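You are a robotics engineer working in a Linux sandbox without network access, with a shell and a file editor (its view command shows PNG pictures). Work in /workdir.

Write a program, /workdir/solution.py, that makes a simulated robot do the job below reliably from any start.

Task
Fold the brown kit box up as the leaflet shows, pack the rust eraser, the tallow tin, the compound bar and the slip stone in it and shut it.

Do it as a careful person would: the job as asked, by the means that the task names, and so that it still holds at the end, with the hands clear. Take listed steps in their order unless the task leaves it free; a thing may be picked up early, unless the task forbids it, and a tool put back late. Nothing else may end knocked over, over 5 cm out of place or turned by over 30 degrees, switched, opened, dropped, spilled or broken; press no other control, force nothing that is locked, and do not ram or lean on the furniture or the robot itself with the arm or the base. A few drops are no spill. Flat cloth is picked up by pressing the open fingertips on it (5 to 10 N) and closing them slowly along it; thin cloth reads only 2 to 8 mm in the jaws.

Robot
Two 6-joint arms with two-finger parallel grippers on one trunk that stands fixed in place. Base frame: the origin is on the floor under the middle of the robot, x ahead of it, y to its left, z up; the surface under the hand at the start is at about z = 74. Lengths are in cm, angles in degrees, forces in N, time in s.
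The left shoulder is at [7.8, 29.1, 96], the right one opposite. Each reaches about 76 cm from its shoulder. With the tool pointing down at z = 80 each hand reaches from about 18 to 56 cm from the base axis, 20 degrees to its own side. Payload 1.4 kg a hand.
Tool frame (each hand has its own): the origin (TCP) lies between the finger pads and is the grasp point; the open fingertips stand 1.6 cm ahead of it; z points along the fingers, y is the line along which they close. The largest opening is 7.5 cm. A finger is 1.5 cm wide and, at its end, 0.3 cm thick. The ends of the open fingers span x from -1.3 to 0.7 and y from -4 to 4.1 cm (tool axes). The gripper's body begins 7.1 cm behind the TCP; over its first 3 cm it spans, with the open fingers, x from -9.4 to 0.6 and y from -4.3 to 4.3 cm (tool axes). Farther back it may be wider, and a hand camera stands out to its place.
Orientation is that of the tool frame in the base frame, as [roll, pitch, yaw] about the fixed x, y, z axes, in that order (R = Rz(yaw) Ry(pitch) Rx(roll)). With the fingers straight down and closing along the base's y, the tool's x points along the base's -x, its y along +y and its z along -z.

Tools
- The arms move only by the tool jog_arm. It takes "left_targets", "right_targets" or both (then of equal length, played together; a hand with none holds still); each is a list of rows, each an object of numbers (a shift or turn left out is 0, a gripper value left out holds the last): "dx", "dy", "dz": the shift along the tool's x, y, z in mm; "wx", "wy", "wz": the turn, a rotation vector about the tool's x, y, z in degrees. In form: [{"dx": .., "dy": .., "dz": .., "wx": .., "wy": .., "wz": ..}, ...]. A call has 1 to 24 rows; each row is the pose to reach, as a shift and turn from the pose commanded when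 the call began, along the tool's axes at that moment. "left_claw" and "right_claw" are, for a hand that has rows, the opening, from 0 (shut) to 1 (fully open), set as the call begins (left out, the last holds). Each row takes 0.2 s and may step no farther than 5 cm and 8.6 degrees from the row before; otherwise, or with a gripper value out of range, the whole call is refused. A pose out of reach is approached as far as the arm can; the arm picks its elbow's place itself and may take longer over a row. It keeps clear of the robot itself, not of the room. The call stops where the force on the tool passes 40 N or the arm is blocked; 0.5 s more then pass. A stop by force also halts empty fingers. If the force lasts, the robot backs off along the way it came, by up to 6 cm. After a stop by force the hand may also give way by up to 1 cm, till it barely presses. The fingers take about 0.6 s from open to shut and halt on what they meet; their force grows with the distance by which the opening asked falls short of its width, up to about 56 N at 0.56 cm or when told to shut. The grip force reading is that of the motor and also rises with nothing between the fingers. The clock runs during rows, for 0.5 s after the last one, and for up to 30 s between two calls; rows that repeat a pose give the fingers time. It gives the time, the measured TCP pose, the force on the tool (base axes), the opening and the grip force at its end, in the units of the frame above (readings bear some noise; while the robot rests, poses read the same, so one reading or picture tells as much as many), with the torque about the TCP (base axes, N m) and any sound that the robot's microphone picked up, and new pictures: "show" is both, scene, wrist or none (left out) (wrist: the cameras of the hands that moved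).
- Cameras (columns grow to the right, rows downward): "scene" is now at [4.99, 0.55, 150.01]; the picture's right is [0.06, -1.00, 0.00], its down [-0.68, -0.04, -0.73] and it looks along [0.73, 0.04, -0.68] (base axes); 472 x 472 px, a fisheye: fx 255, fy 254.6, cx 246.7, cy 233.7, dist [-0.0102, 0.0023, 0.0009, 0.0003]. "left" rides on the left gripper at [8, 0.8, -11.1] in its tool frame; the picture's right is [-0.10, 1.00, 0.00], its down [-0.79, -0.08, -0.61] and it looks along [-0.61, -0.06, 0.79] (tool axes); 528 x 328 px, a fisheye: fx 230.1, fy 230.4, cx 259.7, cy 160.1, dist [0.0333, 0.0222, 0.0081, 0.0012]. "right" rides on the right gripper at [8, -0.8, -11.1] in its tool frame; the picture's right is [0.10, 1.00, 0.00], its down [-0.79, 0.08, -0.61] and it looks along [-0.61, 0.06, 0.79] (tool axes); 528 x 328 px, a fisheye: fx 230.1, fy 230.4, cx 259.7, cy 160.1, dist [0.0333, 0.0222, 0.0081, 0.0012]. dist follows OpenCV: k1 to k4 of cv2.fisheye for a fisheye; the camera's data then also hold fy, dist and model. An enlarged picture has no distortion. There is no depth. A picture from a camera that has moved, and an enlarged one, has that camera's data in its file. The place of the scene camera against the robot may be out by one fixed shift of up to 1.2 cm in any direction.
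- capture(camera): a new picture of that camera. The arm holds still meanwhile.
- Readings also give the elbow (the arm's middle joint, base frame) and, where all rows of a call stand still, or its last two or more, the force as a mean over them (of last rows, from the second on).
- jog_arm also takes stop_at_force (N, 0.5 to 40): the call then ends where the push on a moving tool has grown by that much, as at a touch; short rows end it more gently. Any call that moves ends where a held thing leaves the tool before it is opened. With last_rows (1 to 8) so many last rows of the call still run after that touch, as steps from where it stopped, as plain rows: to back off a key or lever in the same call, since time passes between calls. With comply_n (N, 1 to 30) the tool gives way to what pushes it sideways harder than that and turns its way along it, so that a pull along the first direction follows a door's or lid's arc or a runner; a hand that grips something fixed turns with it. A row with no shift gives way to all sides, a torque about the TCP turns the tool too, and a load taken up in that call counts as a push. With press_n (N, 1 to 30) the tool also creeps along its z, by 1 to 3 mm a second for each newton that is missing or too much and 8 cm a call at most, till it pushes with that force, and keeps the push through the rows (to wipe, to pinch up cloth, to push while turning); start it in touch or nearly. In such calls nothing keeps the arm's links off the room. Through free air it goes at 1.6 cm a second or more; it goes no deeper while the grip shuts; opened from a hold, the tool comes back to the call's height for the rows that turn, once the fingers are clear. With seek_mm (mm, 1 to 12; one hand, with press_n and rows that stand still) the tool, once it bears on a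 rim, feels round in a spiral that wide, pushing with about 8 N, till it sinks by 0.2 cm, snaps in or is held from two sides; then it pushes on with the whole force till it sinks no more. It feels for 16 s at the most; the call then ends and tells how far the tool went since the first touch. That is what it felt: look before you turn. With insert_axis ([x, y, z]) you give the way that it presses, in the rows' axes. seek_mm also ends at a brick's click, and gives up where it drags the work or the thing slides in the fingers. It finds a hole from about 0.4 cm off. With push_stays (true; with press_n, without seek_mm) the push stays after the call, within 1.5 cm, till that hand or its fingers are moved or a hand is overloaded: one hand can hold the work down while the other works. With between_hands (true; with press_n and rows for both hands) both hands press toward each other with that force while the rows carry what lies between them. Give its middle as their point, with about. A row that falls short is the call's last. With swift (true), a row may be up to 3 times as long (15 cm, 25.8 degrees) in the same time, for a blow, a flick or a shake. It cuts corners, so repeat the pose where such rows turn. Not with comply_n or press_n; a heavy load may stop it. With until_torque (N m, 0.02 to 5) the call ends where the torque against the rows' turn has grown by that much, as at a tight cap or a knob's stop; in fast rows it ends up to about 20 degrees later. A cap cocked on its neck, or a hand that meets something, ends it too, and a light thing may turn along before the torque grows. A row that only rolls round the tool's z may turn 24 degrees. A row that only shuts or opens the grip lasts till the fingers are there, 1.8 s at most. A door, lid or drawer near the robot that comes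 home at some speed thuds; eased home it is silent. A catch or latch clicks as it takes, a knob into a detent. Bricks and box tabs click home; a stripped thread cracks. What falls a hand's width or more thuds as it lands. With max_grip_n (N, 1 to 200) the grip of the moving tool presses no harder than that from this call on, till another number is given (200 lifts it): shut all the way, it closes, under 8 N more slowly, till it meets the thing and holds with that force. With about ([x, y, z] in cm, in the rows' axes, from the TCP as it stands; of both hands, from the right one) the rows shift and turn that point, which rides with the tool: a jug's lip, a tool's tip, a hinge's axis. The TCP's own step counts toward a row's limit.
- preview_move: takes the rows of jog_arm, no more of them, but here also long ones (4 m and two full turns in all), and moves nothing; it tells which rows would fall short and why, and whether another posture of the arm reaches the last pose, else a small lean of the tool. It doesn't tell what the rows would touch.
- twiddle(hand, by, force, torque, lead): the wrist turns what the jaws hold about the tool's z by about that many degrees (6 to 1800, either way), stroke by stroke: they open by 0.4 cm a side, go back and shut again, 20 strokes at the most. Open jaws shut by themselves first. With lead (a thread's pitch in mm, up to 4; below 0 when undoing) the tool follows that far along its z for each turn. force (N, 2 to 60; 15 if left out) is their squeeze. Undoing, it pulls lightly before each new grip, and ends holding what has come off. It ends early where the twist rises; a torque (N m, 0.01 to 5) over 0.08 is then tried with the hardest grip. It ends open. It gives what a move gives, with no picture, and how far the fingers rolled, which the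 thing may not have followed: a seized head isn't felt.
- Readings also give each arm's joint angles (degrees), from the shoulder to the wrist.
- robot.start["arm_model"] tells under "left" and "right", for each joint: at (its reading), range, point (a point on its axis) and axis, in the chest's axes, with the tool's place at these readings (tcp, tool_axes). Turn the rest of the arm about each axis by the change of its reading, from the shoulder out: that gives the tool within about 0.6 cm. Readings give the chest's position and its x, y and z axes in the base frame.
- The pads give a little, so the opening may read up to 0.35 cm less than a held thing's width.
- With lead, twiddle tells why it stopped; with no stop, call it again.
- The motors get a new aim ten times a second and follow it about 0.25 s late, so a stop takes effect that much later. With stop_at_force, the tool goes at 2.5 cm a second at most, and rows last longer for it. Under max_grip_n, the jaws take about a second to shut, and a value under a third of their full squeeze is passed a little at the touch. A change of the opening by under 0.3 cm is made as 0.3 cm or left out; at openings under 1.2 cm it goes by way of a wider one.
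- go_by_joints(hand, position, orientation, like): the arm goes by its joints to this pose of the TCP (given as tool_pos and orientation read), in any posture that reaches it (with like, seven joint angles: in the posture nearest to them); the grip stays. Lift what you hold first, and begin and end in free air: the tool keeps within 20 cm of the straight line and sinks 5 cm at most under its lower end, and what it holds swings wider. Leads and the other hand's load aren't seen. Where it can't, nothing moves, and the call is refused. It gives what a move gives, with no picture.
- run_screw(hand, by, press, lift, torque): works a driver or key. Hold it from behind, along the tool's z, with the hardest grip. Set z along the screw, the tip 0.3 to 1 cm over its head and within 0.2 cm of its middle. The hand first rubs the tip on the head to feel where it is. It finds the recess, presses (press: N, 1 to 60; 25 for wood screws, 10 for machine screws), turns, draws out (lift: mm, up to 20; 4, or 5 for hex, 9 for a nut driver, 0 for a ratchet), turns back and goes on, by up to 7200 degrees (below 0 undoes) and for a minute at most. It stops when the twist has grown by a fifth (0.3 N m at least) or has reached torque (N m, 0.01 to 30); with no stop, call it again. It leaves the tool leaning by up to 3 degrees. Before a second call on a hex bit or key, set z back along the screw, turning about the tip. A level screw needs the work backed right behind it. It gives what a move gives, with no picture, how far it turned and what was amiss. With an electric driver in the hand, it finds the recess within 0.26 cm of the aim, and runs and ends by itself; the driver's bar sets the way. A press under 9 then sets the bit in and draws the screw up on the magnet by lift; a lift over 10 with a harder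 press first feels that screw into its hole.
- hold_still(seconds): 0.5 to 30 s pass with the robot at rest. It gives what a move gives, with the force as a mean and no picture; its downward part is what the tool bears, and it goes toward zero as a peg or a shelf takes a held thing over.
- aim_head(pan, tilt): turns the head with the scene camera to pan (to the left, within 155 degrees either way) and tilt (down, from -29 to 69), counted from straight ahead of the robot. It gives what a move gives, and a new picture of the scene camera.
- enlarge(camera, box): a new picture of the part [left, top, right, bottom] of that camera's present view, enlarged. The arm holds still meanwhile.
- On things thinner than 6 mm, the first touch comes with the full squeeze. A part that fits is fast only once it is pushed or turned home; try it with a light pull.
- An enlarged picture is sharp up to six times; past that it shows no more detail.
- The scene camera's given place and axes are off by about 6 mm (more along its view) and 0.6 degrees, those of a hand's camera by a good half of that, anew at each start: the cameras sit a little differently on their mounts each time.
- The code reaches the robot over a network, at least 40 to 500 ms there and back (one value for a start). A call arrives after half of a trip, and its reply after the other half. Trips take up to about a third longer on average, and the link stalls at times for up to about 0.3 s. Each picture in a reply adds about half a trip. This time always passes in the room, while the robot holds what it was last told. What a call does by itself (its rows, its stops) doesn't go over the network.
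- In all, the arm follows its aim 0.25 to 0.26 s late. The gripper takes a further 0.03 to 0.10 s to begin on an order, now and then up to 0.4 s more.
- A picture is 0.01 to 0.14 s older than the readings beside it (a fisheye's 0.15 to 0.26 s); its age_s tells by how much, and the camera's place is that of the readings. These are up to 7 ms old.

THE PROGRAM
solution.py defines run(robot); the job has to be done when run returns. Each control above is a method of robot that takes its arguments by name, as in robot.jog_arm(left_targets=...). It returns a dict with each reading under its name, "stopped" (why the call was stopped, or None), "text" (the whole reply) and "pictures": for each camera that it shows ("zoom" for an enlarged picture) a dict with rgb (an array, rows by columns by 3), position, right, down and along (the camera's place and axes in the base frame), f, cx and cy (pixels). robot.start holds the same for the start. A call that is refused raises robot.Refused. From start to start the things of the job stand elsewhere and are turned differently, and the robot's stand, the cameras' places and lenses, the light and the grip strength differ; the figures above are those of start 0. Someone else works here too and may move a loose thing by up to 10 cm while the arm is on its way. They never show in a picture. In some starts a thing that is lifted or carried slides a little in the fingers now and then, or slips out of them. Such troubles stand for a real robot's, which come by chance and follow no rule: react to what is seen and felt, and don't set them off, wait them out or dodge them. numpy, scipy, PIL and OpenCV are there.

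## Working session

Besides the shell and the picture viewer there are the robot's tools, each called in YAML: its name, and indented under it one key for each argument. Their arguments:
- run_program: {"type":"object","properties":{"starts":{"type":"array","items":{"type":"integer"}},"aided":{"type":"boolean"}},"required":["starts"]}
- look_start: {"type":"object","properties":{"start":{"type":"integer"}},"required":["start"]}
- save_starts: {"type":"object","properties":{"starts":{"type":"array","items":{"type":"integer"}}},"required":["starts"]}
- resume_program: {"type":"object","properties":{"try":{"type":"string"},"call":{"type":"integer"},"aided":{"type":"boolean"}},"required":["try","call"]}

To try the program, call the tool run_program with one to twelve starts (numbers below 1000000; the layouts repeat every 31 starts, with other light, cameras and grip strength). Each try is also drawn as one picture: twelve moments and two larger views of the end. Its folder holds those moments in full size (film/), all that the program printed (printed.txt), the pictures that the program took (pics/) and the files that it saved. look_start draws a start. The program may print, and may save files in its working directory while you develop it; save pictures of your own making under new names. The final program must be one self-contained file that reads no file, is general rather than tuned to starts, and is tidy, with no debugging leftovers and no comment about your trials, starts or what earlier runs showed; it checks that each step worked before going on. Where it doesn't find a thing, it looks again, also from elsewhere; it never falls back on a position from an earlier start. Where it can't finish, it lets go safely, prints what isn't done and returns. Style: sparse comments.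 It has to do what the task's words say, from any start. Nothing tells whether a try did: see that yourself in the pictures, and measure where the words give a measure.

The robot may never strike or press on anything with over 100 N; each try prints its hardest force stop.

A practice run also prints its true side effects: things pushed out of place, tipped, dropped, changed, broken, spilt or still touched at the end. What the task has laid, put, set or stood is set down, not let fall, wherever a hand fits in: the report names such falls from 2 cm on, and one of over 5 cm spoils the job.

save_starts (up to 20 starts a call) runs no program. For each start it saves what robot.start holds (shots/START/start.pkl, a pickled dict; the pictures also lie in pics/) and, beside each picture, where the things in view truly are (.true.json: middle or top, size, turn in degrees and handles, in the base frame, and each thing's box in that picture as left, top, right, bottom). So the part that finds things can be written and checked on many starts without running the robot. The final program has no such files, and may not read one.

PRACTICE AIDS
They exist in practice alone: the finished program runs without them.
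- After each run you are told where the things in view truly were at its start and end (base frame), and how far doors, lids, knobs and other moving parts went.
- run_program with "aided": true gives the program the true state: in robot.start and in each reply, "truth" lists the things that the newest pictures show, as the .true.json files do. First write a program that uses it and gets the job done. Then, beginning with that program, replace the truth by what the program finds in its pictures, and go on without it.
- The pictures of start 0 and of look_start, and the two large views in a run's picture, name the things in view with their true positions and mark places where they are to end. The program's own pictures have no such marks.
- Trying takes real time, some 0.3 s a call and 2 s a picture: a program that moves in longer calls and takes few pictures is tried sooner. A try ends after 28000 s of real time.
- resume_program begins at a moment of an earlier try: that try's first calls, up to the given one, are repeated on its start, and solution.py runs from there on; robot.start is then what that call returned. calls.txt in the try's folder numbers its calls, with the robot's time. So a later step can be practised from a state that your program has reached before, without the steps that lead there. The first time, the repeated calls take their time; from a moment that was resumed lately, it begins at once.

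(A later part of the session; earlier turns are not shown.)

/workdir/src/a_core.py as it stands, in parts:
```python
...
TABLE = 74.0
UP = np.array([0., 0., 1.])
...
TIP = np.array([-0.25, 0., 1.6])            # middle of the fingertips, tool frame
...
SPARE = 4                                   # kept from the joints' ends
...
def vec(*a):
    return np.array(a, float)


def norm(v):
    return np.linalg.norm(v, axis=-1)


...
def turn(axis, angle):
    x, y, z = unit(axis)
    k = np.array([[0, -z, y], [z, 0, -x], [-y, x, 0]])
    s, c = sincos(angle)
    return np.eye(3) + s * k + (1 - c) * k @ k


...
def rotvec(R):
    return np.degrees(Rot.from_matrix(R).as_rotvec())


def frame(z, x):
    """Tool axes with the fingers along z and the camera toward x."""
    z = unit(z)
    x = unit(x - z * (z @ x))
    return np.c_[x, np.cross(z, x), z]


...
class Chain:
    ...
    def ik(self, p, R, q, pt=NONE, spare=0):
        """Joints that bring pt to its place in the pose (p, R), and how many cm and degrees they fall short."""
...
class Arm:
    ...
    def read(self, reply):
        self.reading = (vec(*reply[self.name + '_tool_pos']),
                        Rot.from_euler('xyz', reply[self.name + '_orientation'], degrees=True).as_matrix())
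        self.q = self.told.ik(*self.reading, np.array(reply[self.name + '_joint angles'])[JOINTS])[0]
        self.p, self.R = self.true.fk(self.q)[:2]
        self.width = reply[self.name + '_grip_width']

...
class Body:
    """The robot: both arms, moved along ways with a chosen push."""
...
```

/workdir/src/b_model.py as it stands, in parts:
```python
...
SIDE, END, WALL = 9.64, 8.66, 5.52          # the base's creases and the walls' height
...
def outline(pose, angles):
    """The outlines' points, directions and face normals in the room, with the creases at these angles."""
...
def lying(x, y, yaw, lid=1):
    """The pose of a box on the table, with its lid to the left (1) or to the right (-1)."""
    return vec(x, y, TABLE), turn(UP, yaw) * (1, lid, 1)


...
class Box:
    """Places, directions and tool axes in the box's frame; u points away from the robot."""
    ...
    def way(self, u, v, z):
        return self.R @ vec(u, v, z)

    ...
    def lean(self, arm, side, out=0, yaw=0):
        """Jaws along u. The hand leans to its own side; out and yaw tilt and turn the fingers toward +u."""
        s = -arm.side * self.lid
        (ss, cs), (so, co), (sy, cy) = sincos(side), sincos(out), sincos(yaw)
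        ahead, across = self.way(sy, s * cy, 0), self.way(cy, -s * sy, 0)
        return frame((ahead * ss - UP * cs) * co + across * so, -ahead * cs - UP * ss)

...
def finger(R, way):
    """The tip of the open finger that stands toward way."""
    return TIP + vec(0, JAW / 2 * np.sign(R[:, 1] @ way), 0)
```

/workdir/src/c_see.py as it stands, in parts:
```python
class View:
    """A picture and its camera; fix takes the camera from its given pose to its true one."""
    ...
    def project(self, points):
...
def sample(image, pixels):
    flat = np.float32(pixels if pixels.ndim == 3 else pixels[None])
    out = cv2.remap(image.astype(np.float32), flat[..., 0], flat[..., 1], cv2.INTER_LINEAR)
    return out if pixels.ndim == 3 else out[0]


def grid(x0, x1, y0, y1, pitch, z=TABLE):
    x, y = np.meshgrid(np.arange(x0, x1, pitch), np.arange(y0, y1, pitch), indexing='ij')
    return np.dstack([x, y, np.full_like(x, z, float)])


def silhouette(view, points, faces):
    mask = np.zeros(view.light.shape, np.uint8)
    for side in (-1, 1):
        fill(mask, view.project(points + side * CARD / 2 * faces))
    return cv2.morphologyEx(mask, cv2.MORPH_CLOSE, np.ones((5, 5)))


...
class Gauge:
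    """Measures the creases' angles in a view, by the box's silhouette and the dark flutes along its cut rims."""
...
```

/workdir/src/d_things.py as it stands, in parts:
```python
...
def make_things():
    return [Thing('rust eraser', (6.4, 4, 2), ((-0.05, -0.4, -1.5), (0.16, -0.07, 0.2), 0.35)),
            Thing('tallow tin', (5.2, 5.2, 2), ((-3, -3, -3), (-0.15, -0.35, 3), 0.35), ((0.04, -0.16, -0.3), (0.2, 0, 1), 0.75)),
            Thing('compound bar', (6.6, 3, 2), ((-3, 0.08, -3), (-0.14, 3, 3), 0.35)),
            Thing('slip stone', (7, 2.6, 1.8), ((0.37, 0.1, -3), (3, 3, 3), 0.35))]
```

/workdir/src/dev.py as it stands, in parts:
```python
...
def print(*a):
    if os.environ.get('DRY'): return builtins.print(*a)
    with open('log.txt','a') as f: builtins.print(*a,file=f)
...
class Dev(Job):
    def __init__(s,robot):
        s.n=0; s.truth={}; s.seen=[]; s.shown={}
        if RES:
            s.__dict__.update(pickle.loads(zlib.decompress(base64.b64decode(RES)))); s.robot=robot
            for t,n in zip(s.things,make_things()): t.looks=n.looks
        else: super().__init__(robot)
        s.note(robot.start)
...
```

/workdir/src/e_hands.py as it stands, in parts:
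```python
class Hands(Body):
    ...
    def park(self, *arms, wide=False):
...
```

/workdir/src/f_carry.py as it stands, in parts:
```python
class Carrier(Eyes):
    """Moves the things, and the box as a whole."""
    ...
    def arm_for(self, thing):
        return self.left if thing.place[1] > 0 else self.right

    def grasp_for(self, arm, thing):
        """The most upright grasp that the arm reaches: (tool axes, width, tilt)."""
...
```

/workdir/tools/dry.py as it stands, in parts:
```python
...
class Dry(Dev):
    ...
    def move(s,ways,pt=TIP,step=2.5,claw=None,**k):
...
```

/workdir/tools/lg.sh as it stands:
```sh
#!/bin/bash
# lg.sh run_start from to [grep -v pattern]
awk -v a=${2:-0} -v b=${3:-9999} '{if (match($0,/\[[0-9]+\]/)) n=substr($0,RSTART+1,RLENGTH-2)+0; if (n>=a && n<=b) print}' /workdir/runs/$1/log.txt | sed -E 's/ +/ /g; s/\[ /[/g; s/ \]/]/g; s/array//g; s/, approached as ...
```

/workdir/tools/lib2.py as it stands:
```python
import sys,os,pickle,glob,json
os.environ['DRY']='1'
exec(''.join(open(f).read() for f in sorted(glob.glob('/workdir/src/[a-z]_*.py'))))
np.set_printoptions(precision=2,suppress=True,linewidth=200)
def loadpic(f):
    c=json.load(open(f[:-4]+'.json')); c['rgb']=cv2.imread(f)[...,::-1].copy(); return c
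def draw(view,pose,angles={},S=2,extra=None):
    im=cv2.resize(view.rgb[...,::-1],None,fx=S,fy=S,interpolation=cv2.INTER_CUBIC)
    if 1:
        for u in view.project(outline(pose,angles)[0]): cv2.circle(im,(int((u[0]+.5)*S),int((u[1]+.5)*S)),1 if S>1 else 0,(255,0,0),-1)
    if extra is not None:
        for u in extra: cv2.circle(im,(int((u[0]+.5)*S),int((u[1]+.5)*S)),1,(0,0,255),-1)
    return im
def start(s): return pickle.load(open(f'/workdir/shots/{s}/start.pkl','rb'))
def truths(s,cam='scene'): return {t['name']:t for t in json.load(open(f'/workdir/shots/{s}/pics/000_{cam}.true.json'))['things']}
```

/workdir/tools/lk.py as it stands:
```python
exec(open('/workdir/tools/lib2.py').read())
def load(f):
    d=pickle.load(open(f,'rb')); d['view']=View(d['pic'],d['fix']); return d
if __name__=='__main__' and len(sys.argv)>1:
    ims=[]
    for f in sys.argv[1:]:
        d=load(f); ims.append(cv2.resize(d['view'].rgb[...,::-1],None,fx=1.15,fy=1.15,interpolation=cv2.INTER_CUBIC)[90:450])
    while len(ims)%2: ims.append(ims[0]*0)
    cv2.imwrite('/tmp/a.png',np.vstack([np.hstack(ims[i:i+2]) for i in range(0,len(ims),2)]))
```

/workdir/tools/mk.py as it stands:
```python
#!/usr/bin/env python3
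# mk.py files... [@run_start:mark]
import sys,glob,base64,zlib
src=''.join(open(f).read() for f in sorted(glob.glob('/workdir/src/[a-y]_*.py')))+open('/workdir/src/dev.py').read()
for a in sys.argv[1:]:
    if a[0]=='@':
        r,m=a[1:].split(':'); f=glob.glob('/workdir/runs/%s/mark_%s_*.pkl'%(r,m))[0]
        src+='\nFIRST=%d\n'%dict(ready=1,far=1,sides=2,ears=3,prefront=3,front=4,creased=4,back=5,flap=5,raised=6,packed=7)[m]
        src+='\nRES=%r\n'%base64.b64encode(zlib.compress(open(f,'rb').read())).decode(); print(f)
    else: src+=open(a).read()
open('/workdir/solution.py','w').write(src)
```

View /tmp/a.png

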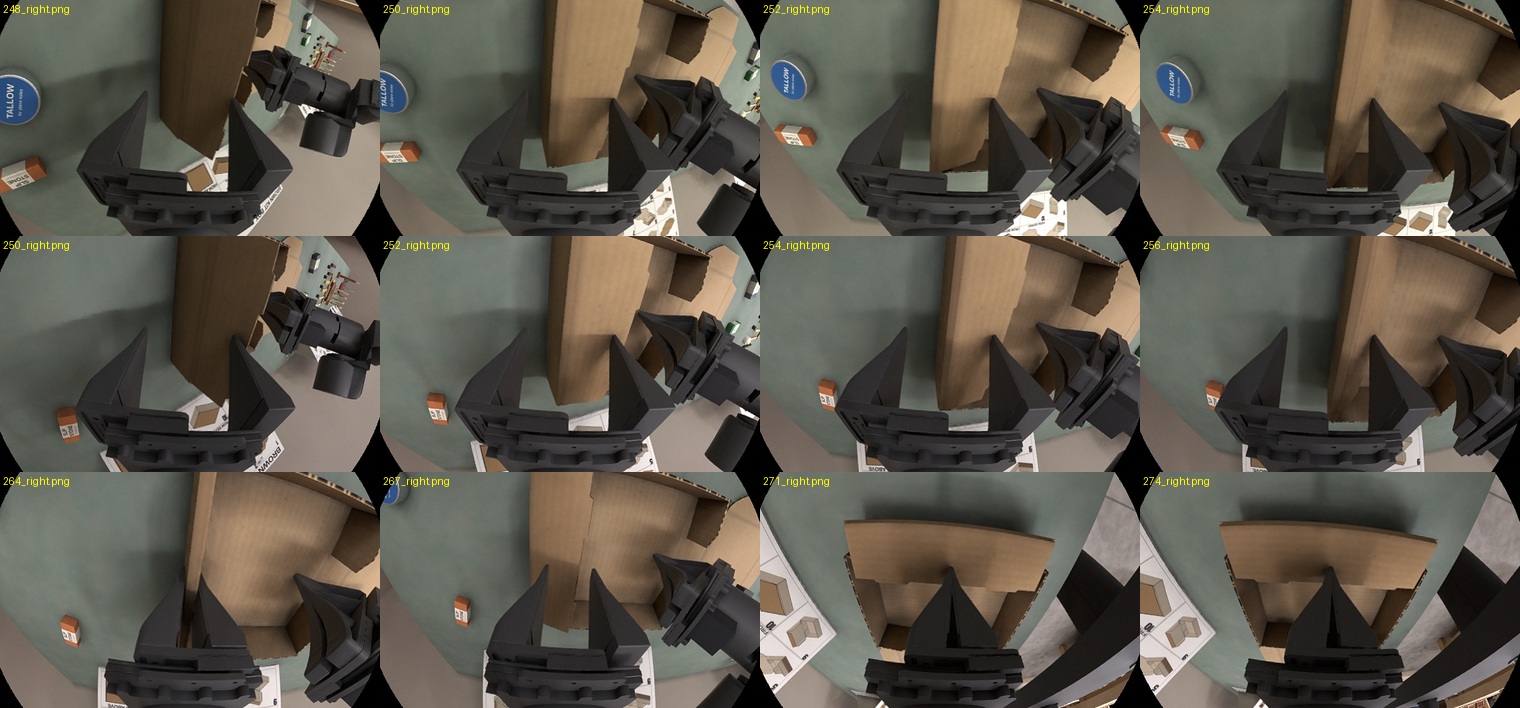

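```bash
cd /workdir; tools/lg.sh 058_start23 0 66; tools/lg.sh 058_start23 67 400 "look|over:|lift:|tilt:" | cut -c1-110 | head -40
```

```text
edge 19.0 leaflet 54.5 box [30.9 0.7 74] -0.6204322899585345 [([47.7, 38.9]), ([29.9, -30.4]), ([39.8, 46.1]), ([49.3, -25])]
calibration [np.int64(7), np.int64(6)]
[16] look (30.9 0.8 -1) q=0.91 : | 31.2 0.9 0 
[39] look (30.9 0.8 -1) q=0.91 : | 31.2 0.9 0 
MARK ready 39
[45] look (36.2 -4.8 -1) q=0.99 : | 36.5 -4.6 -1 
[51] look (37.2 -5.8 -1) q=0.99 : | 37.5 -5.6 -1 
[54] hold l at [10.9 2.3 0.8] off [-0.4 -0 -0.2] F [-2 0 -11] w 0.0
 [55] stopped in row 17 (right hand): the arm was blocked (arm near the robot's body); the comma
 [56] right hand out of reach: row 12 (row 12: the arm would meet the robot's body; short by 0.7 cm and 0.0 degrees)
[56] down r at [-16.5 1.5 3.6] off [-0 -0 -0] F [-0 -0 0] w 7.5
 [57] right hand out of reach: row 1 (row 1: the arm would meet the robot's body; short by 0.5 cm and 1.0 degrees)
[57] in r at [-16.5 1.5 3.6] off [0 0 0] F [-0 -0 0] w 7.5
[59] lift: | 37.6 -5.7 -1 
[59] top r at [-8 1.3 18.8] off [3.3 -0.1 -0.1] F [-0.3 -0.5 0.4] w 7.5
[64] look (37.3 -5.8 -1) q=0.99 side+=0: | 37.6 -5.7 -1 
[72] lift: | 37.6 -5.7 -1 
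[77] look (37.3 -5.8 -1) q=0.99 side+=0: | 37.6 -5.7 -1 
[85] lift: | 37.5 -5.7 -1 
[90] look (37.2 -5.8 -1) q=0.99 side+=0: | 37.5 -5.7 -1 
[99] look (36.2 -5.9 -0) q=0.99 : | 36.5 -5.8 0 
[107] lift: | 36.4 -5.8 -1 
[109] over: | 36.4 -5.8 -1 
[114] look (36.2 -5.9 -1) q=0.99 side+=71: | 36.4 -5.8 -1 
[122] lift: | 36.2 -5.8 -1 
[124] over: | 36.2 -5.8 -1 
[129] look (36.0 -5.9 -1) q=0.99 side+=71: | 36.2 -5.8 -1 
[138] look (38.0 -5.6 1) q=0.99 : | 38.2 -5.5 1 
[146] lift: | 38.3 -5.6 1 
[151] look (38.0 -5.7 1) q=0.99 side+=0: | 38.3 -5.6 1 
[159] lift: | 38.3 -5.5 1 
[164] look (38.0 -5.7 1) q=0.99 side+=0: | 38.3 -5.5 1 
[172] lift: | 38.3 -5.5 1 
[177] look (38.0 -5.7 1) q=0.99 side+=0: | 38.3 -5.5 1 
[186] look (36.1 -5.8 1) q=0.99 : | 36.4 -5.6 1 
[194] lift: | 36.0 -5.6 0 
[196] over: | 36.0 -5.6 0 
[201] look (35.7 -5.7 -0) q=0.99 side+=72: | 36.0 -5.6 0 
[210] look (37.4 -5.8 1) q=0.99 : | 37.6 -5.7 1 
[217] tilt: | 37.6 -5.7 1 
[224] look (37.2 -5.8 1) q=0.99 side-=3: | 37.5 -5.6 1 
[231] tilt: | 37.5 -5.6 1 
[238] look (37.1 -5.7 0) q=0.99 side-=3: | 37.4 -5.6 1 
[245] tilt: | 37.4 -5.5 1 
[252] look (37.0 -5.7 0) q=0.99 side-=3: | 37.3 -5.5 0 
[260] lift: | 37.4 -5.6 0 
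[262] over: | 37.4 -5.6 0 
[267] look (37.1 -5.7 0) q=0.99 side-=3: | 37.3 -5.6 0 
[275] lift: | 37.3 -5.6 0 
[278] over: | 37.3 -5.6 0 
[283] look (37.0 -5.7 0) q=0.99 side-=3: | 37.3 -5.6 0 
[290] tilt: | 37.3 -5.6 0 
[297] look (36.9 -5.6 0) q=0.99 side-=3: | 37.2 -5.5 0 
[304] tilt: | 37.2 -5.5 0 
[311] look (36.9 -5.6 -0) q=0.99 side-=4: | 37.1 -5.5 0 
[318] tilt: | 37.1 -5.5 0 
```

```bash
cd /workdir; grep ^edge runs/058_start5/log.txt; tools/lg.sh 058_start5 0 345 "look|over:|lift:|tilt:|stopped" | cut -c1-120
```

```text
edge 37.5 leaflet 77.0 box [52.2  3.9 74. ] 23.08398285798617 [array([74. , 45.1]), array([ 54.3, -45.1]), array([44.5, 33.6]), array([ 68.3, -42.5])]
[16] look (52.2 3.9 23) q=0.87 : | 52.1 3.3 23 
 [25] stopped in row 1 (left hand): the force on the tool passed its limit at 40 N (the readings
 [26] stopped in row 4 (left hand): the force on the tool passed its limit at 40 N (the readings
 [27] stopped in row 9 (left hand): the arm was blocked; the commanded pose is now the measured 
[40] look (52.2 3.9 23) q=0.87 : | 52.1 3.3 23 
[56] look (52.2 3.9 23) q=0.87 : | 52.1 3.3 23 
[63] look (44.9 -3.7 11) q=0.88 : | 44.8 -4.2 11 
[72] look (42.1 -5.6 4) q=0.83 : | 42.0 -6.2 4 
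[78] look (41.4 -6.0 1) q=0.84 : | 41.4 -6.6 1 
[86] lift: side- 6, side+ 34, back 10, wing+ 4 | 43.5 -6.8 3 tilt 35
[91] look (41.9 -6.3 3) q=0.79 side+=6: wing+ 1, side- 1, back 0 | 41.7 -6.9 3 
[99] lift: side+ 63 | 41.7 -6.9 3 
[109] over: side+ 136, ear+- -3, ear++ -3 | 41.7 -6.9 3 
[114] look (41.7 -6.3 2) q=0.82 side+=82: | 41.7 -6.9 3 
[120] look (48.8 -6.1 2) q=0.96 : | 48.7 -6.7 2 
[126] look (49.8 -6.0 1) q=0.97 : | 49.7 -6.6 1 
[133] tilt: side+ 99, side- 11, back 2 | 47.7 -6.6 2 tilt 35
[140] look (49.7 -5.6 -2) q=0.98 side-=0: side- 0 | 49.6 -6.1 -2 
[147] tilt: side- 12 | 47.6 -6.2 -2 tilt 35
[154] look (49.7 -5.3 -5) q=0.99 side-=0: side- 0, back 0 | 49.6 -5.9 -5 
[160] look (49.8 -5.8 -3) q=0.99 : | 49.7 -6.3 -2 
[166] look (49.8 -5.9 -2) q=0.98 : | 49.7 -6.5 -1 
[173] tilt: side- 12, back 2 | 47.7 -6.5 -2 tilt 35
[180] look (49.7 -5.7 -5) q=0.99 side-=0: side- 0, back 0 | 49.7 -6.3 -4 
[188] lift: side- 45, side+ 81 | 50.7 -6.7 -2 
[196] over: side- 135 | 50.7 -6.7 -2 
[201] look (50.7 -6.1 -2) q=0.99 side-=79: side- 80 | 50.7 -6.7 -2 
[214] look (50.8 -5.9 0) q=0.99 ear--=91: ear-- 89, side- 80 | 50.8 -6.5 0 
[220] look (45.8 -6.0 -0) q=0.93 : | 45.7 -6.6 0 
[226] look (44.7 -6.0 -0) q=0.92 : | 44.6 -6.6 0 
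[239] look (44.4 -7.2 2) q=0.89 ear+-=7: ear+- 5 | 44.3 -7.8 3 
[252] look (44.0 -8.4 5) q=0.92 ear+-=6: ear+- 5 | 43.9 -9.0 5 
[258] look (44.0 -6.5 2) q=0.88 : | 44.0 -7.1 2 
[271] look (43.6 -7.7 5) q=0.90 ear+-=4: ear+- 5 | 43.5 -8.3 5 
[284] look (43.1 -7.5 3) q=0.84 ear+-=88: ear+- 88 | 43.0 -8.1 3 
[297] look (42.9 -7.8 4) q=0.88 ear++=93: | 42.8 -8.4 4 
[306] look (48.2 -6.3 3) q=0.96 : | 48.2 -6.9 3 
[312] look (48.8 -6.0 1) q=0.97 : | 48.9 -6.6 2 
[325] look (49.3 -6.3 -1) q=0.98 ear-+=92: side- 81, ear-+ 90 | 49.3 -7.0 0 
[331] look (48.1 -6.1 -1) q=0.97 : | 48.1 -6.7 0 
[338] tilt: front 34, side- 85, back -2 | 48.1 -8.2 0 tilt 34
[345] look (48.0 -6.1 -0) q=0.96 front=7: front 8, side- 81, back 0 | 48.1 -6.7 0 
```

```bash
cd /workdir; tools/lg.sh 058_start5 227 284 " at "; sed -n 18,40p runs/058_start5/calls.txt | cut -c1-110; python3 - <<'EOF'
import sys; sys.argv=['x']
exec(open('/workdir/tools/lk.py').read())
ims=[]
for f in ('058_start23/look_114','058_start5/look_091'):
    d=load('runs/%s.pkl'%f); g=Gauge(d['view'],d['pose'])
    ims+=[draw(d['view'],d['pose'],d['angles'],1),cv2.cvtColor(np.uint8(g.card*255),cv2.COLOR_GRAY2BGR)]
cv2.imwrite('/tmp/a.png',np.hstack([cv2.resize(i,None,fx=.8,fy=.8) for i in ims]))
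for s in range(31):
    T=truths(s); print(s,[t['centre'][:2] for n,t in T.items() if 'leaflet' in n or 'sheet' in n or 'card' in n][:2],end=' ')
EOF
```

```text
[229] clamp l at [9.6 3.1 1.4] off [-0.3 0 -0.1] F [-0.4 0.1 -13.5] w 0.21
[232] swept r at [10.3 -7.7 3.6] off [3.5 -1.5 1.1] F [-1.7 4.4 -2.2] w 7.48
[234] pinched r at [10.9 -6 3.7] off [1.9 -1 0.9] F [-1.4 1.8 -1.8] w 1.22
[242] clamp l at [9.5 3.4 1.3] off [-0.2 0.3 -0.1] F [-0.2 -0.2 -13.4] w 0.21
[245] swept r at [10.4 -6.9 3.7] off [3.6 -0.8 1.2] F [-1.7 3.1 -1.3] w 7.48
[247] pinched r at [10.7 -5.6 3.6] off [1.6 -0.6 0.8] F [-1.4 1.3 -1.1] w 1.21
[261] clamp l at [9.5 3.5 1.7] off [-0.3 0.2 -0.1] F [-0.2 -0.1 -13.9] w 0.21
[264] swept r at [10.3 -7.6 3.7] off [3.5 -1.4 1.2] F [-1.9 4.2 -2.5] w 7.46
[266] pinched r at [10.7 -5.6 3.8] off [1.7 -0.6 1] F [-1.5 1.4 -2.3] w 1.14
[274] clamp l at [9.5 3.7 1.1] off [-0.1 0.2 -0.1] F [-0.4 -0.2 -14.3] w 0.21
[277] swept r at [7.7 -5.8 3] off [0.9 0.3 0.5] F [0.7 1.2 -0.7] w 7.5
[279] pinched r at [8.5 -5.3 2.7] off [-0.5 -0.3 -0.1] F [0.2 0.5 -0.8] w 1.25
18 38.7 s capture
19 41.2 s jog_arm
20 41.3 s capture
21 43.5 s jog_arm
22 43.6 s capture
23 45.8 s jog_arm
24 47.8 s jog_arm
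25 48.7 s jog_arm
26 50.5 s jog_arm
27 53.9 s jog_arm
28 55.5 s jog_arm
29 58.5 s jog_arm
30 61.3 s jog_arm
31 64.2 s jog_arm
32 67.2 s jog_arm
33 67.3 s capture
34 69.3 s jog_arm
35 71.3 s jog_arm
36 75.1 s jog_arm
37 76.5 s jog_arm
38 78.5 s jog_arm
39 81.3 s jog_arm
40 81.4 s enlarge
0 [] 1 [] 2 [] 3 [] 4 [] 5 [] 6 [] 7 [] 8 [] 9 [] 10 [] 11 [] 12 [] 13 [] 14 [] 15 [] 16 [] 17 [] 18 [] 19 [] 20 [] 21 [] 22 [] 23 [] 24 [] 25 [] 26 [] 27 [] 28 [] 29 [] 30 [] 
```

View /tmp/a.png

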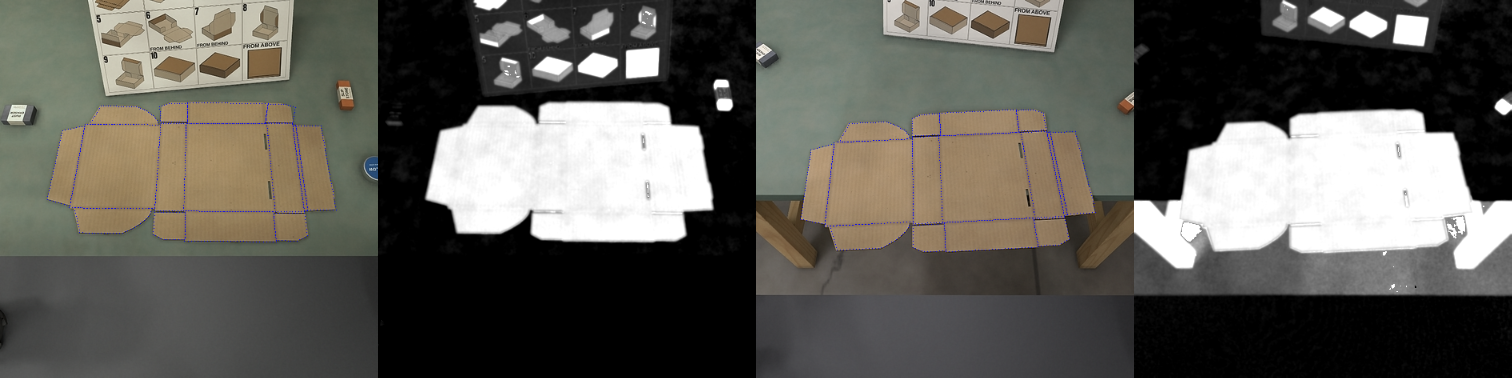

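```bash
cd /workdir; python3 - <<'EOF'
import sys; sys.argv=['x']
exec(open('/workdir/tools/lk.py').read())
for f in ('058_start5/look_091','058_start1/look_016','058_start20/look_199','055_start7/look_464','058_start23/look_114'):
    try: d=load('runs/%s.pkl'%f)
    except Exception as e: print(f,e); continue
    v=d['view']; m=silhouette(v,*outline(d['pose'],d['angles'])[::2]); m=cv2.erode(m,np.ones((9,9)))>0
    c=np.dstack([v.hue,v.light]); print(f,'card',np.percentile(c[m],(5,50,95),axis=0).T.round(2).tolist())
    if 'start5' in f: print('  floor',np.percentile(c[320:360,100:380].reshape(-1,3),(5,50,95),axis=0).T.round(2).tolist(), 'shadow floor', np.median(c[318:325,200:300].reshape(-1,3),0))
for s in (0,3,11,13,14,21,24,28):
    S=start(s); v=View(S['pictures']['scene']); c=np.dstack([v.hue,v.light]); px=v.project(grid(18,24,-8,8,1,0)+(12,0,0)); print(s,np.median(sample(c,px).reshape(-1,3),0),end='; ')
print()
for s in range(31):
    S=start(s); b=Carrier.__new__(Carrier); Body.__init__(b,type('R',(),dict(start=S))); T=truths(s)
    for cam in ('left','right'): T={**truths(s,cam),**T}
    out=[]
    for t in make_things():
        if t.name not in T: continue
        t.place=vec(*T[t.name]['centre'][:2],TABLE); t.yaw=T[t.name]['yaw']; arm=b.arm_for(t)
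        try: R,w,k=b.grasp_for(arm,t); tilt=np.degrees(np.arccos(-R[2,2]))
        except Failed: tilt=99
        if tilt>35: out.append((t.name[-5:],int(norm((t.place-arm.true.points[0])[:2])),int(tilt)))
    if out: print(s,out)
EOF
```

```text
058_start5/look_091 card [[0.23, 0.24, 0.26], [0.14, 0.16, 0.17], [0.01, 0.13, 0.22]]
  floor [[0.13, 0.15, 0.17], [-0.03, -0.01, 0.02], [-0.79, -0.61, -0.28]] shadow floor [ 0.16  0.   -0.62]
058_start1/look_016 card [[0.23, 0.24, 0.25], [0.14, 0.16, 0.17], [0.06, 0.18, 0.26]]
058_start20/look_199 card [[0.23, 0.24, 0.28], [0.14, 0.16, 0.2], [-0.36, 0.14, 0.22]]
055_start7/look_464 card [[0.16, 0.28, 0.29], [0.17, 0.21, 0.22], [-0.51, 0.15, 0.21]]
058_start23/look_114 card [[0.23, 0.23, 0.25], [0.14, 0.16, 0.18], [0.07, 0.21, 0.29]]
0 [ 0.11 -0.07 -0.34]; 3 [ 0.08 -0.12 -0.41]; 11 [ 0.08 -0.13 -0.26]; 13 [ 0.09 -0.11 -0.35]; 14 [ 0.07 -0.14 -0.25]; 21 [ 0.08 -0.14 -0.3 ]; 24 [ 0.07 -0.13 -0.52]; 28 [ 0.08 -0.14 -0.27]; 
5 [('raser', 69, 59), ('stone', 63, 45)]
10 [('raser', 62, 45)]
13 [('raser', 65, 46)]
```

```bash
cd /workdir; python3 - <<'EOF'
exec(open('/workdir/tools/lib2.py').read())
S=start(5); b=Carrier.__new__(Carrier); Body.__init__(b,type('R',(),dict(start=S))); arm=b.left
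place=vec(73.7,44.6,TABLE); yaw0=52; out=place-arm.true.points[0]; radial=np.degrees(np.arctan2(out[1],out[0])); print(radial,arm.true.limits)
for tilt in (45,50,54):
  for skew in (0,-12,-24):
    r=[]
    for roll in (-20,-10,0,10,20):
        R=turn(UP,yaw0+skew)@turn((1,0,0),roll)@turn((0,1,0),-tilt)@frame(-UP,vec(-1,0,0))
        p=place+(0.35+0.75*abs(R[2,0])+3.2*abs(R[2,1]))*UP
        q,e,e2=arm.true.ik(p-R@TIP,R,vec(0,50,60,50,90,0),TIP,SPARE+1)
        r.append('%.1f/%.0f cam%.1f'%(e,e2,(p+R@(vec(8,.8,-11.1)-TIP))[2]-TABLE))
    print(tilt,skew,r)
EOF
cat > ex/d1.py <<'EOF'
def probe(b,x,args):
    B=b.box; arm=b.front; out=B.way(-1,0,0); R=B.lean(arm,*args); pt=finger(R,out)
    b.move({arm:[(B(-SIDE-WALL-1.5,1,6),R)]},pt=pt,claw=1); builtins.print(args,end=' ')
    b.move({arm:[(B(-SIDE-WALL-1.5,1,0.3),R)]},pt=pt,claw=1); builtins.print()
EOF
TH=0 EX=ex/d1.py python3 tools/dry.py 'for a in ((35,13,-15),(35,8,-15),(35,8,0),(35,8,15),(45,8,15),(45,8,30),(25,8,15),(55,8,20)): probe(b,0,a)' 37.4,-6,1,19 41,-6,1,19 2>&1 | grep -v "probe <" | cut -c1-200;  TH=0 EX=ex/d1.py python3 tools/dry.py 'for a in ((35,13,-15),(35,8,-15),(35,8,0),(35,8,15),(45,8,15),(45,8,30),(25,8,15),(55,8,20)): probe(b,0,a)' 37.4,-6,1,19 41,-6,1,19 2>&1 | grep "^(" | cut -c1-150
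```

```text
12.16987251740494 [[-148.  173.]
 [ -88.  118.]
 [   2.  175.]
 [ -88.   88.]
 [   2.  178.]
 [-118.  118.]]
45 0 ['0.0/0 cam4.6', '0.0/4 cam4.4', '1.7/6 cam4.0', '2.4/10 cam4.7', '3.1/14 cam5.2']
45 -12 ['0.0/0 cam4.6', '0.0/1 cam4.4', '2.2/3 cam4.0', '1.7/6 cam4.7', '2.2/9 cam5.2']
45 -24 ['0.0/0 cam4.6', '0.0/0 cam4.4', '0.0/3 cam4.0', '1.6/3 cam4.7', '5.6/3 cam5.2']
50 0 ['0.0/0 cam3.4', '0.0/1 cam3.1', '4.6/3 cam2.8', '1.9/8 cam3.4', '2.6/11 cam4.0']
50 -12 ['0.0/0 cam3.4', '0.0/0 cam3.1', '0.0/2 cam2.8', '2.9/3 cam3.4', '1.7/6 cam4.0']
50 -24 ['0.0/0 cam3.4', '0.0/0 cam3.1', '0.0/0 cam2.8', '0.0/1 cam3.4', '0.0/4 cam4.0']
54 0 ['0.0/0 cam2.5', '0.0/0 cam2.1', '0.1/4 cam1.7', '1.9/5 cam2.4', '2.2/9 cam3.0']
54 -12 ['0.0/0 cam2.5', '0.0/0 cam2.1', '0.0/0 cam1.7', '0.0/3 cam2.4', '4.9/4 cam3.0']
54 -24 ['0.0/0 cam2.5', '0.0/0 cam2.1', '0.0/0 cam1.7', '0.0/0 cam2.4', '0.0/0 cam3.0']
37.4,-6,1,19 for a in ((35,13,-15),(35,8,-15),(35,8,0),(35,8,15),(45,8,15),(45,8,30),(25,8,15),(55,8,20)): probe(b,0,a)
(35, 13, -15) 
(35, 8, -15) 
(35, 8, 0) 





41,-6,1,19 for a in ((35,13,-15),(35,8,-15),(35,8,0),(35,8,15),(45,8,15),(45,8,30),(25,8,15),(55,8,20)): probe(b,0,a)
(35, 13, -15) 
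(35, 8, -15) 
(35, 8, 0) 
(35, 8, 15) 
(45, 8, 15) 

(25, 8, 15) 

(35, 13, -15) 
(35, 8, -15) 
(35, 8, 0) 
(35, 8, 15)    ! probe <module> [(deck, 0.5, q, cam, 0.0)]
(45, 8, 15)    ! probe <module> [(limit, -5.0, r, j2, 1.0), (deck, 0.2, q, cam, 0.0)]
(45, 8, 30)    ! probe <module> [(limit, -8.0, r, j2, 1.0), (deck, -2.2, q, cam, 0.0)]
(25, 8, 15)    ! probe <module> [(deck, 0.8, q, cam, 0.0)]
(55, 8, 20)    ! probe <module> [(limit, -15.0, r, j2, 0.0), (deck, -1.1, q, cam, 0.0), (low, -0.2, cam, 2.0)]
(35, 13, -15) 
(35, 8, -15) 
(35, 8, 0) 
(35, 8, 15) 
(45, 8, 15) 
(45, 8, 30)    ! probe <module> [(limit, -3.0, r, j2, 1.0), (deck, -0.1, q, cam, 0.0)]
(25, 8, 15) 
(55, 8, 20)    ! probe <module> [(limit, -8.0, r, j2, 0.0), (deck, -0.5, q, wrist, 2.0), (low, -1.0, cam, 2.0)]
```

```bash
cd /workdir; cat > ex/p1.py <<'EOF'
import re
def pv(b,arm,p,R,pt):
    p0,R0=arm.command; rows=[]
    for q in (p+8*UP,p):
        rows.append(dict(zip(('dx','dy','dz','wx','wy','wz'),np.r_[R0.T@(q-R@pt-p0)*10,rotvec(R0.T@R)].tolist())))
    t=b.robot.preview_move(**{arm.name+'_targets':rows})['text']
    m=re.findall(r'short by ([\d.]+) cm',t)
    return ('B' if 'body' in t else 'J' if 'joint' in t else '?')+m[-1] if m else 'ok',t
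def run(robot):
    b=Dev(robot); b.park(); arm=b.right
    for x in (36,37.5,39):
      for v in (1,-3.5):
        B=Box(lying(x,-6,0)); out=B.way(-1,0,0); r=[]
        for a in ((35,13,-15),(35,8,-15),(35,13,-30),(35,8,-30),(35,8,0),(25,8,-15),(15,8,-15),(45,8,-30),(25,13,-30),(35,4,-15)):
            R=B.lean(arm,*a); k,t=pv(b,arm,B(-16.7,v,0.4),R,finger(R,out)); r.append('%s:%s'%(a,k))
        print(x,v,*r)
    print(t)
    arm=b.left
    for x in (37.5,39.5):
        B=Box(lying(x,-6,0)); out=B.way(-1,0,0); r=[]
        for a in ((35,13,-15),(35,8,-15),(35,8,-30),(25,8,-15),(15,8,-15),(15,8,-30),(35,4,-15)):
            R=B.lean(arm,*a); k,t=pv(b,arm,B(-15.1,25,0.4),R,finger(R,out)); r.append('%s:%s'%(a,k))
        print('wing',x,*r)
EOF
python3 tools/mk.py ex/p1.py
```

```text
(no output)
```

run_program:
  starts: [23]
  aided: true

```text
start 23: the program ran to its end; ended at 29 s after 75 calls; force stops 0; side effects: none; picture: runs/059_start23/film.png
truly, at the start (base frame, cm): brown kit box middle [31.2, 0.9, 74.1], turned 0.0 degrees; rust eraser middle [47.7, 39.1, 75.0], turned 89.0 degrees; brown kit box inside top [31.2, 1.1, 74.3], turned 0.0 degrees; tallow tin middle [30.3, -30.5, 75.0], turned 103.0 degrees; compound bar middle [40.0, 46.4, 75.0], turned -150.0 degrees; slip stone middle [49.5, -24.9, 74.9], turned 87.0 degrees; brown kit box front wall middle [31.1, -10.5, 74.1], turned to -0.0 degrees (shut 90.0, open 0.0); brown kit box wall top middle [31.1, -13.6, 74.1], turned to -0.0 degrees (shut 90.0, open 0.0); brown kit box lid middle [31.3, 23.2, 74.1], turned to 0.0 degrees (shut 90.0, open 0.0); brown kit box inner wall middle [31.0, -16.7, 74.1], turned to -0.0 degrees (shut 90.0, open 0.0); brown kit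 box back wall middle [31.3, 12.3, 74.1], turned to -0.0 degrees (shut 90.0, open 0.0); brown kit box right lid wing middle [42.7, 23.5, 74.1], turned to 0.0 degrees (shut 90.0, open 0.0); brown kit box right front ear middle [43.5, -10.4, 74.1], turned to -0.0 degrees (shut 90.0, open 0.0); brown kit box lid flap middle [31.4, 33.7, 74.1], turned to 0.0 degrees (shut 90.0, open 0.0); brown kit box left front ear middle [18.7, -10.3, 74.1], turned to -0.0 degrees (shut 90.0, open 0.0); brown kit box left lid wing middle [20.0, 23.7, 74.1], turned to 0.0 degrees (shut 90.0, open 0.0)
truly, at the end (base frame, cm): brown kit box middle [31.2, 0.9, 74.1], turned 0.0 degrees; rust eraser middle [47.7, 39.1, 75.0], turned 89.0 degrees; brown kit box inside top [31.2, 1.1, 74.3], turned 0.0 degrees; tallow tin middle [30.3, -30.5, 75.0], turned 103.0 degrees; compound bar middle [40.0, 46.4, 75.0], turned -150.0 degrees; slip stone middle [49.5, -24.9, 74.9], turned 87.0 degrees; brown kit box lid flap middle [31.4, 33.7, 74.1], turned to 0.0 degrees (shut 90.0, open 0.0); brown kit box lid middle [31.3, 23.2, 74.1], turned to 0.0 degrees (shut 90.0, open 0.0); brown kit box left lid wing middle [20.0, 23.7, 74.1], turned to 0.0 degrees (shut 90.0, open 0.0); brown kit box right lid wing middle [42.7, 23.5, 74.1], turned to 0.0 degrees (shut 90.0, open 0.0); brown kit box inner wall middle [31.0, -16.7, 74.1], turned to -0.0 degrees (shut 90.0, open 0.0); brown kit box wall top middle [31.1, -13.6, 74.1], turned to -0.0 degrees (shut 90.0, open 0.0); brown kit box back wall middle [31.3, 12.3, 74.1], turned to -0.0 degrees (shut 90.0, open 0.0); brown kit box front wall middle [31.1, -10.5, 74.1], turned to -0.0 degrees (shut 90.0, open 0.0); brown kit box left back ear middle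 [18.9, 12.3, 74.1], turned to 0.0 degrees (shut 90.0, open 0.0); brown kit box right back ear middle [43.7, 12.1, 74.1], turned to 0.0 degrees (shut 90.0, open 0.0)
truly, parts that move: brown kit box front wall turns from 90 (shut) to 0 (open) degrees: -0 at the start, -0 to -0 on the way, -0 at the end; brown kit box wall top turns from 90 (shut) to 0 (open) degrees: -0 at the start, -0 to -0 on the way, -0 at the end; brown kit box lid turns from 90 (shut) to 0 (open) degrees: 0 at the start, 0 to 0 on the way, 0 at the end; brown kit box inner wall turns from 90 (shut) to 0 (open) degrees: -0 at the start, -0 to -0 on the way, -0 at the end; brown kit box back wall turns from 90 (shut) to 0 (open) degrees: -0 at the start, -0 to -0 on the way, -0 at the end; brown kit box right lid wing turns from 90 (shut) to 0 (open) degrees: 0 at the start, 0 to 0 on the way, 0 at the end; brown kit box right front ear turns from 90 (shut) to 0 (open) degrees: -0 at the start, -0 to -0 on the way, -0 at the end; brown kit box lid flap turns from 90 (shut) to 0 (open) degrees: 0 at the start, 0 to 0 on the way, 0 at the end
```

```bash
cd /workdir; cat runs/059*/log.txt | sed 's/, /,/g' | cut -c1-260
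```

```text
36 1 (35,13,-15):B6.2 (35,8,-15):B3.8 (35,13,-30):B4.9 (35,8,-30):B3.9 (35,8,0):B7.3 (25,8,-15):B4.9 (15,8,-15):B5.8 (45,8,-30):B2.2 (25,13,-30):B6.1 (35,4,-15):B2.5
36 -3.5 (35,13,-15):B6.2 (35,8,-15):B3.8 (35,13,-30):B5.0 (35,8,-30):B4.0 (35,8,0):B7.3 (25,8,-15):B4.9 (15,8,-15):B5.8 (45,8,-30):B2.2 (25,13,-30):B6.1 (35,4,-15):B2.5
37.5 1 (35,13,-15):B1.9 (35,8,-15):ok (35,13,-30):B2.3 (35,8,-30):B1.1 (35,8,0):ok (25,8,-15):B1.9 (15,8,-15):B3.5 (45,8,-30):ok (25,13,-30):B3.8 (35,4,-15):ok
37.5 -3.5 (35,13,-15):B1.9 (35,8,-15):ok (35,13,-30):B2.3 (35,8,-30):B1.1 (35,8,0):ok (25,8,-15):B1.9 (15,8,-15):B3.5 (45,8,-30):ok (25,13,-30):B3.9 (35,4,-15):ok
39 1 (35,13,-15):ok (35,8,-15):ok (35,13,-30):ok (35,8,-30):ok (35,8,0):ok (25,8,-15):ok (15,8,-15):ok (45,8,-30):ok (25,13,-30):B2.1 (35,4,-15):ok
39 -3.5 (35,13,-15):ok (35,8,-15):ok (35,13,-30):ok (35,8,-30):ok (35,8,0):ok (25,8,-15):ok (15,8,-15):ok (45,8,-30):ok (25,13,-30):B2.1 (35,4,-15):ok
every row is in reach
wing 37.5 (35,13,-15):ok (35,8,-15):ok (35,8,-30):ok (25,8,-15):ok (15,8,-15):ok (15,8,-30):B2.9 (35,4,-15):ok
wing 39.5 (35,13,-15):ok (35,8,-15):ok (35,8,-30):ok (25,8,-15):ok (15,8,-15):ok (15,8,-30):ok (35,4,-15):ok
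```

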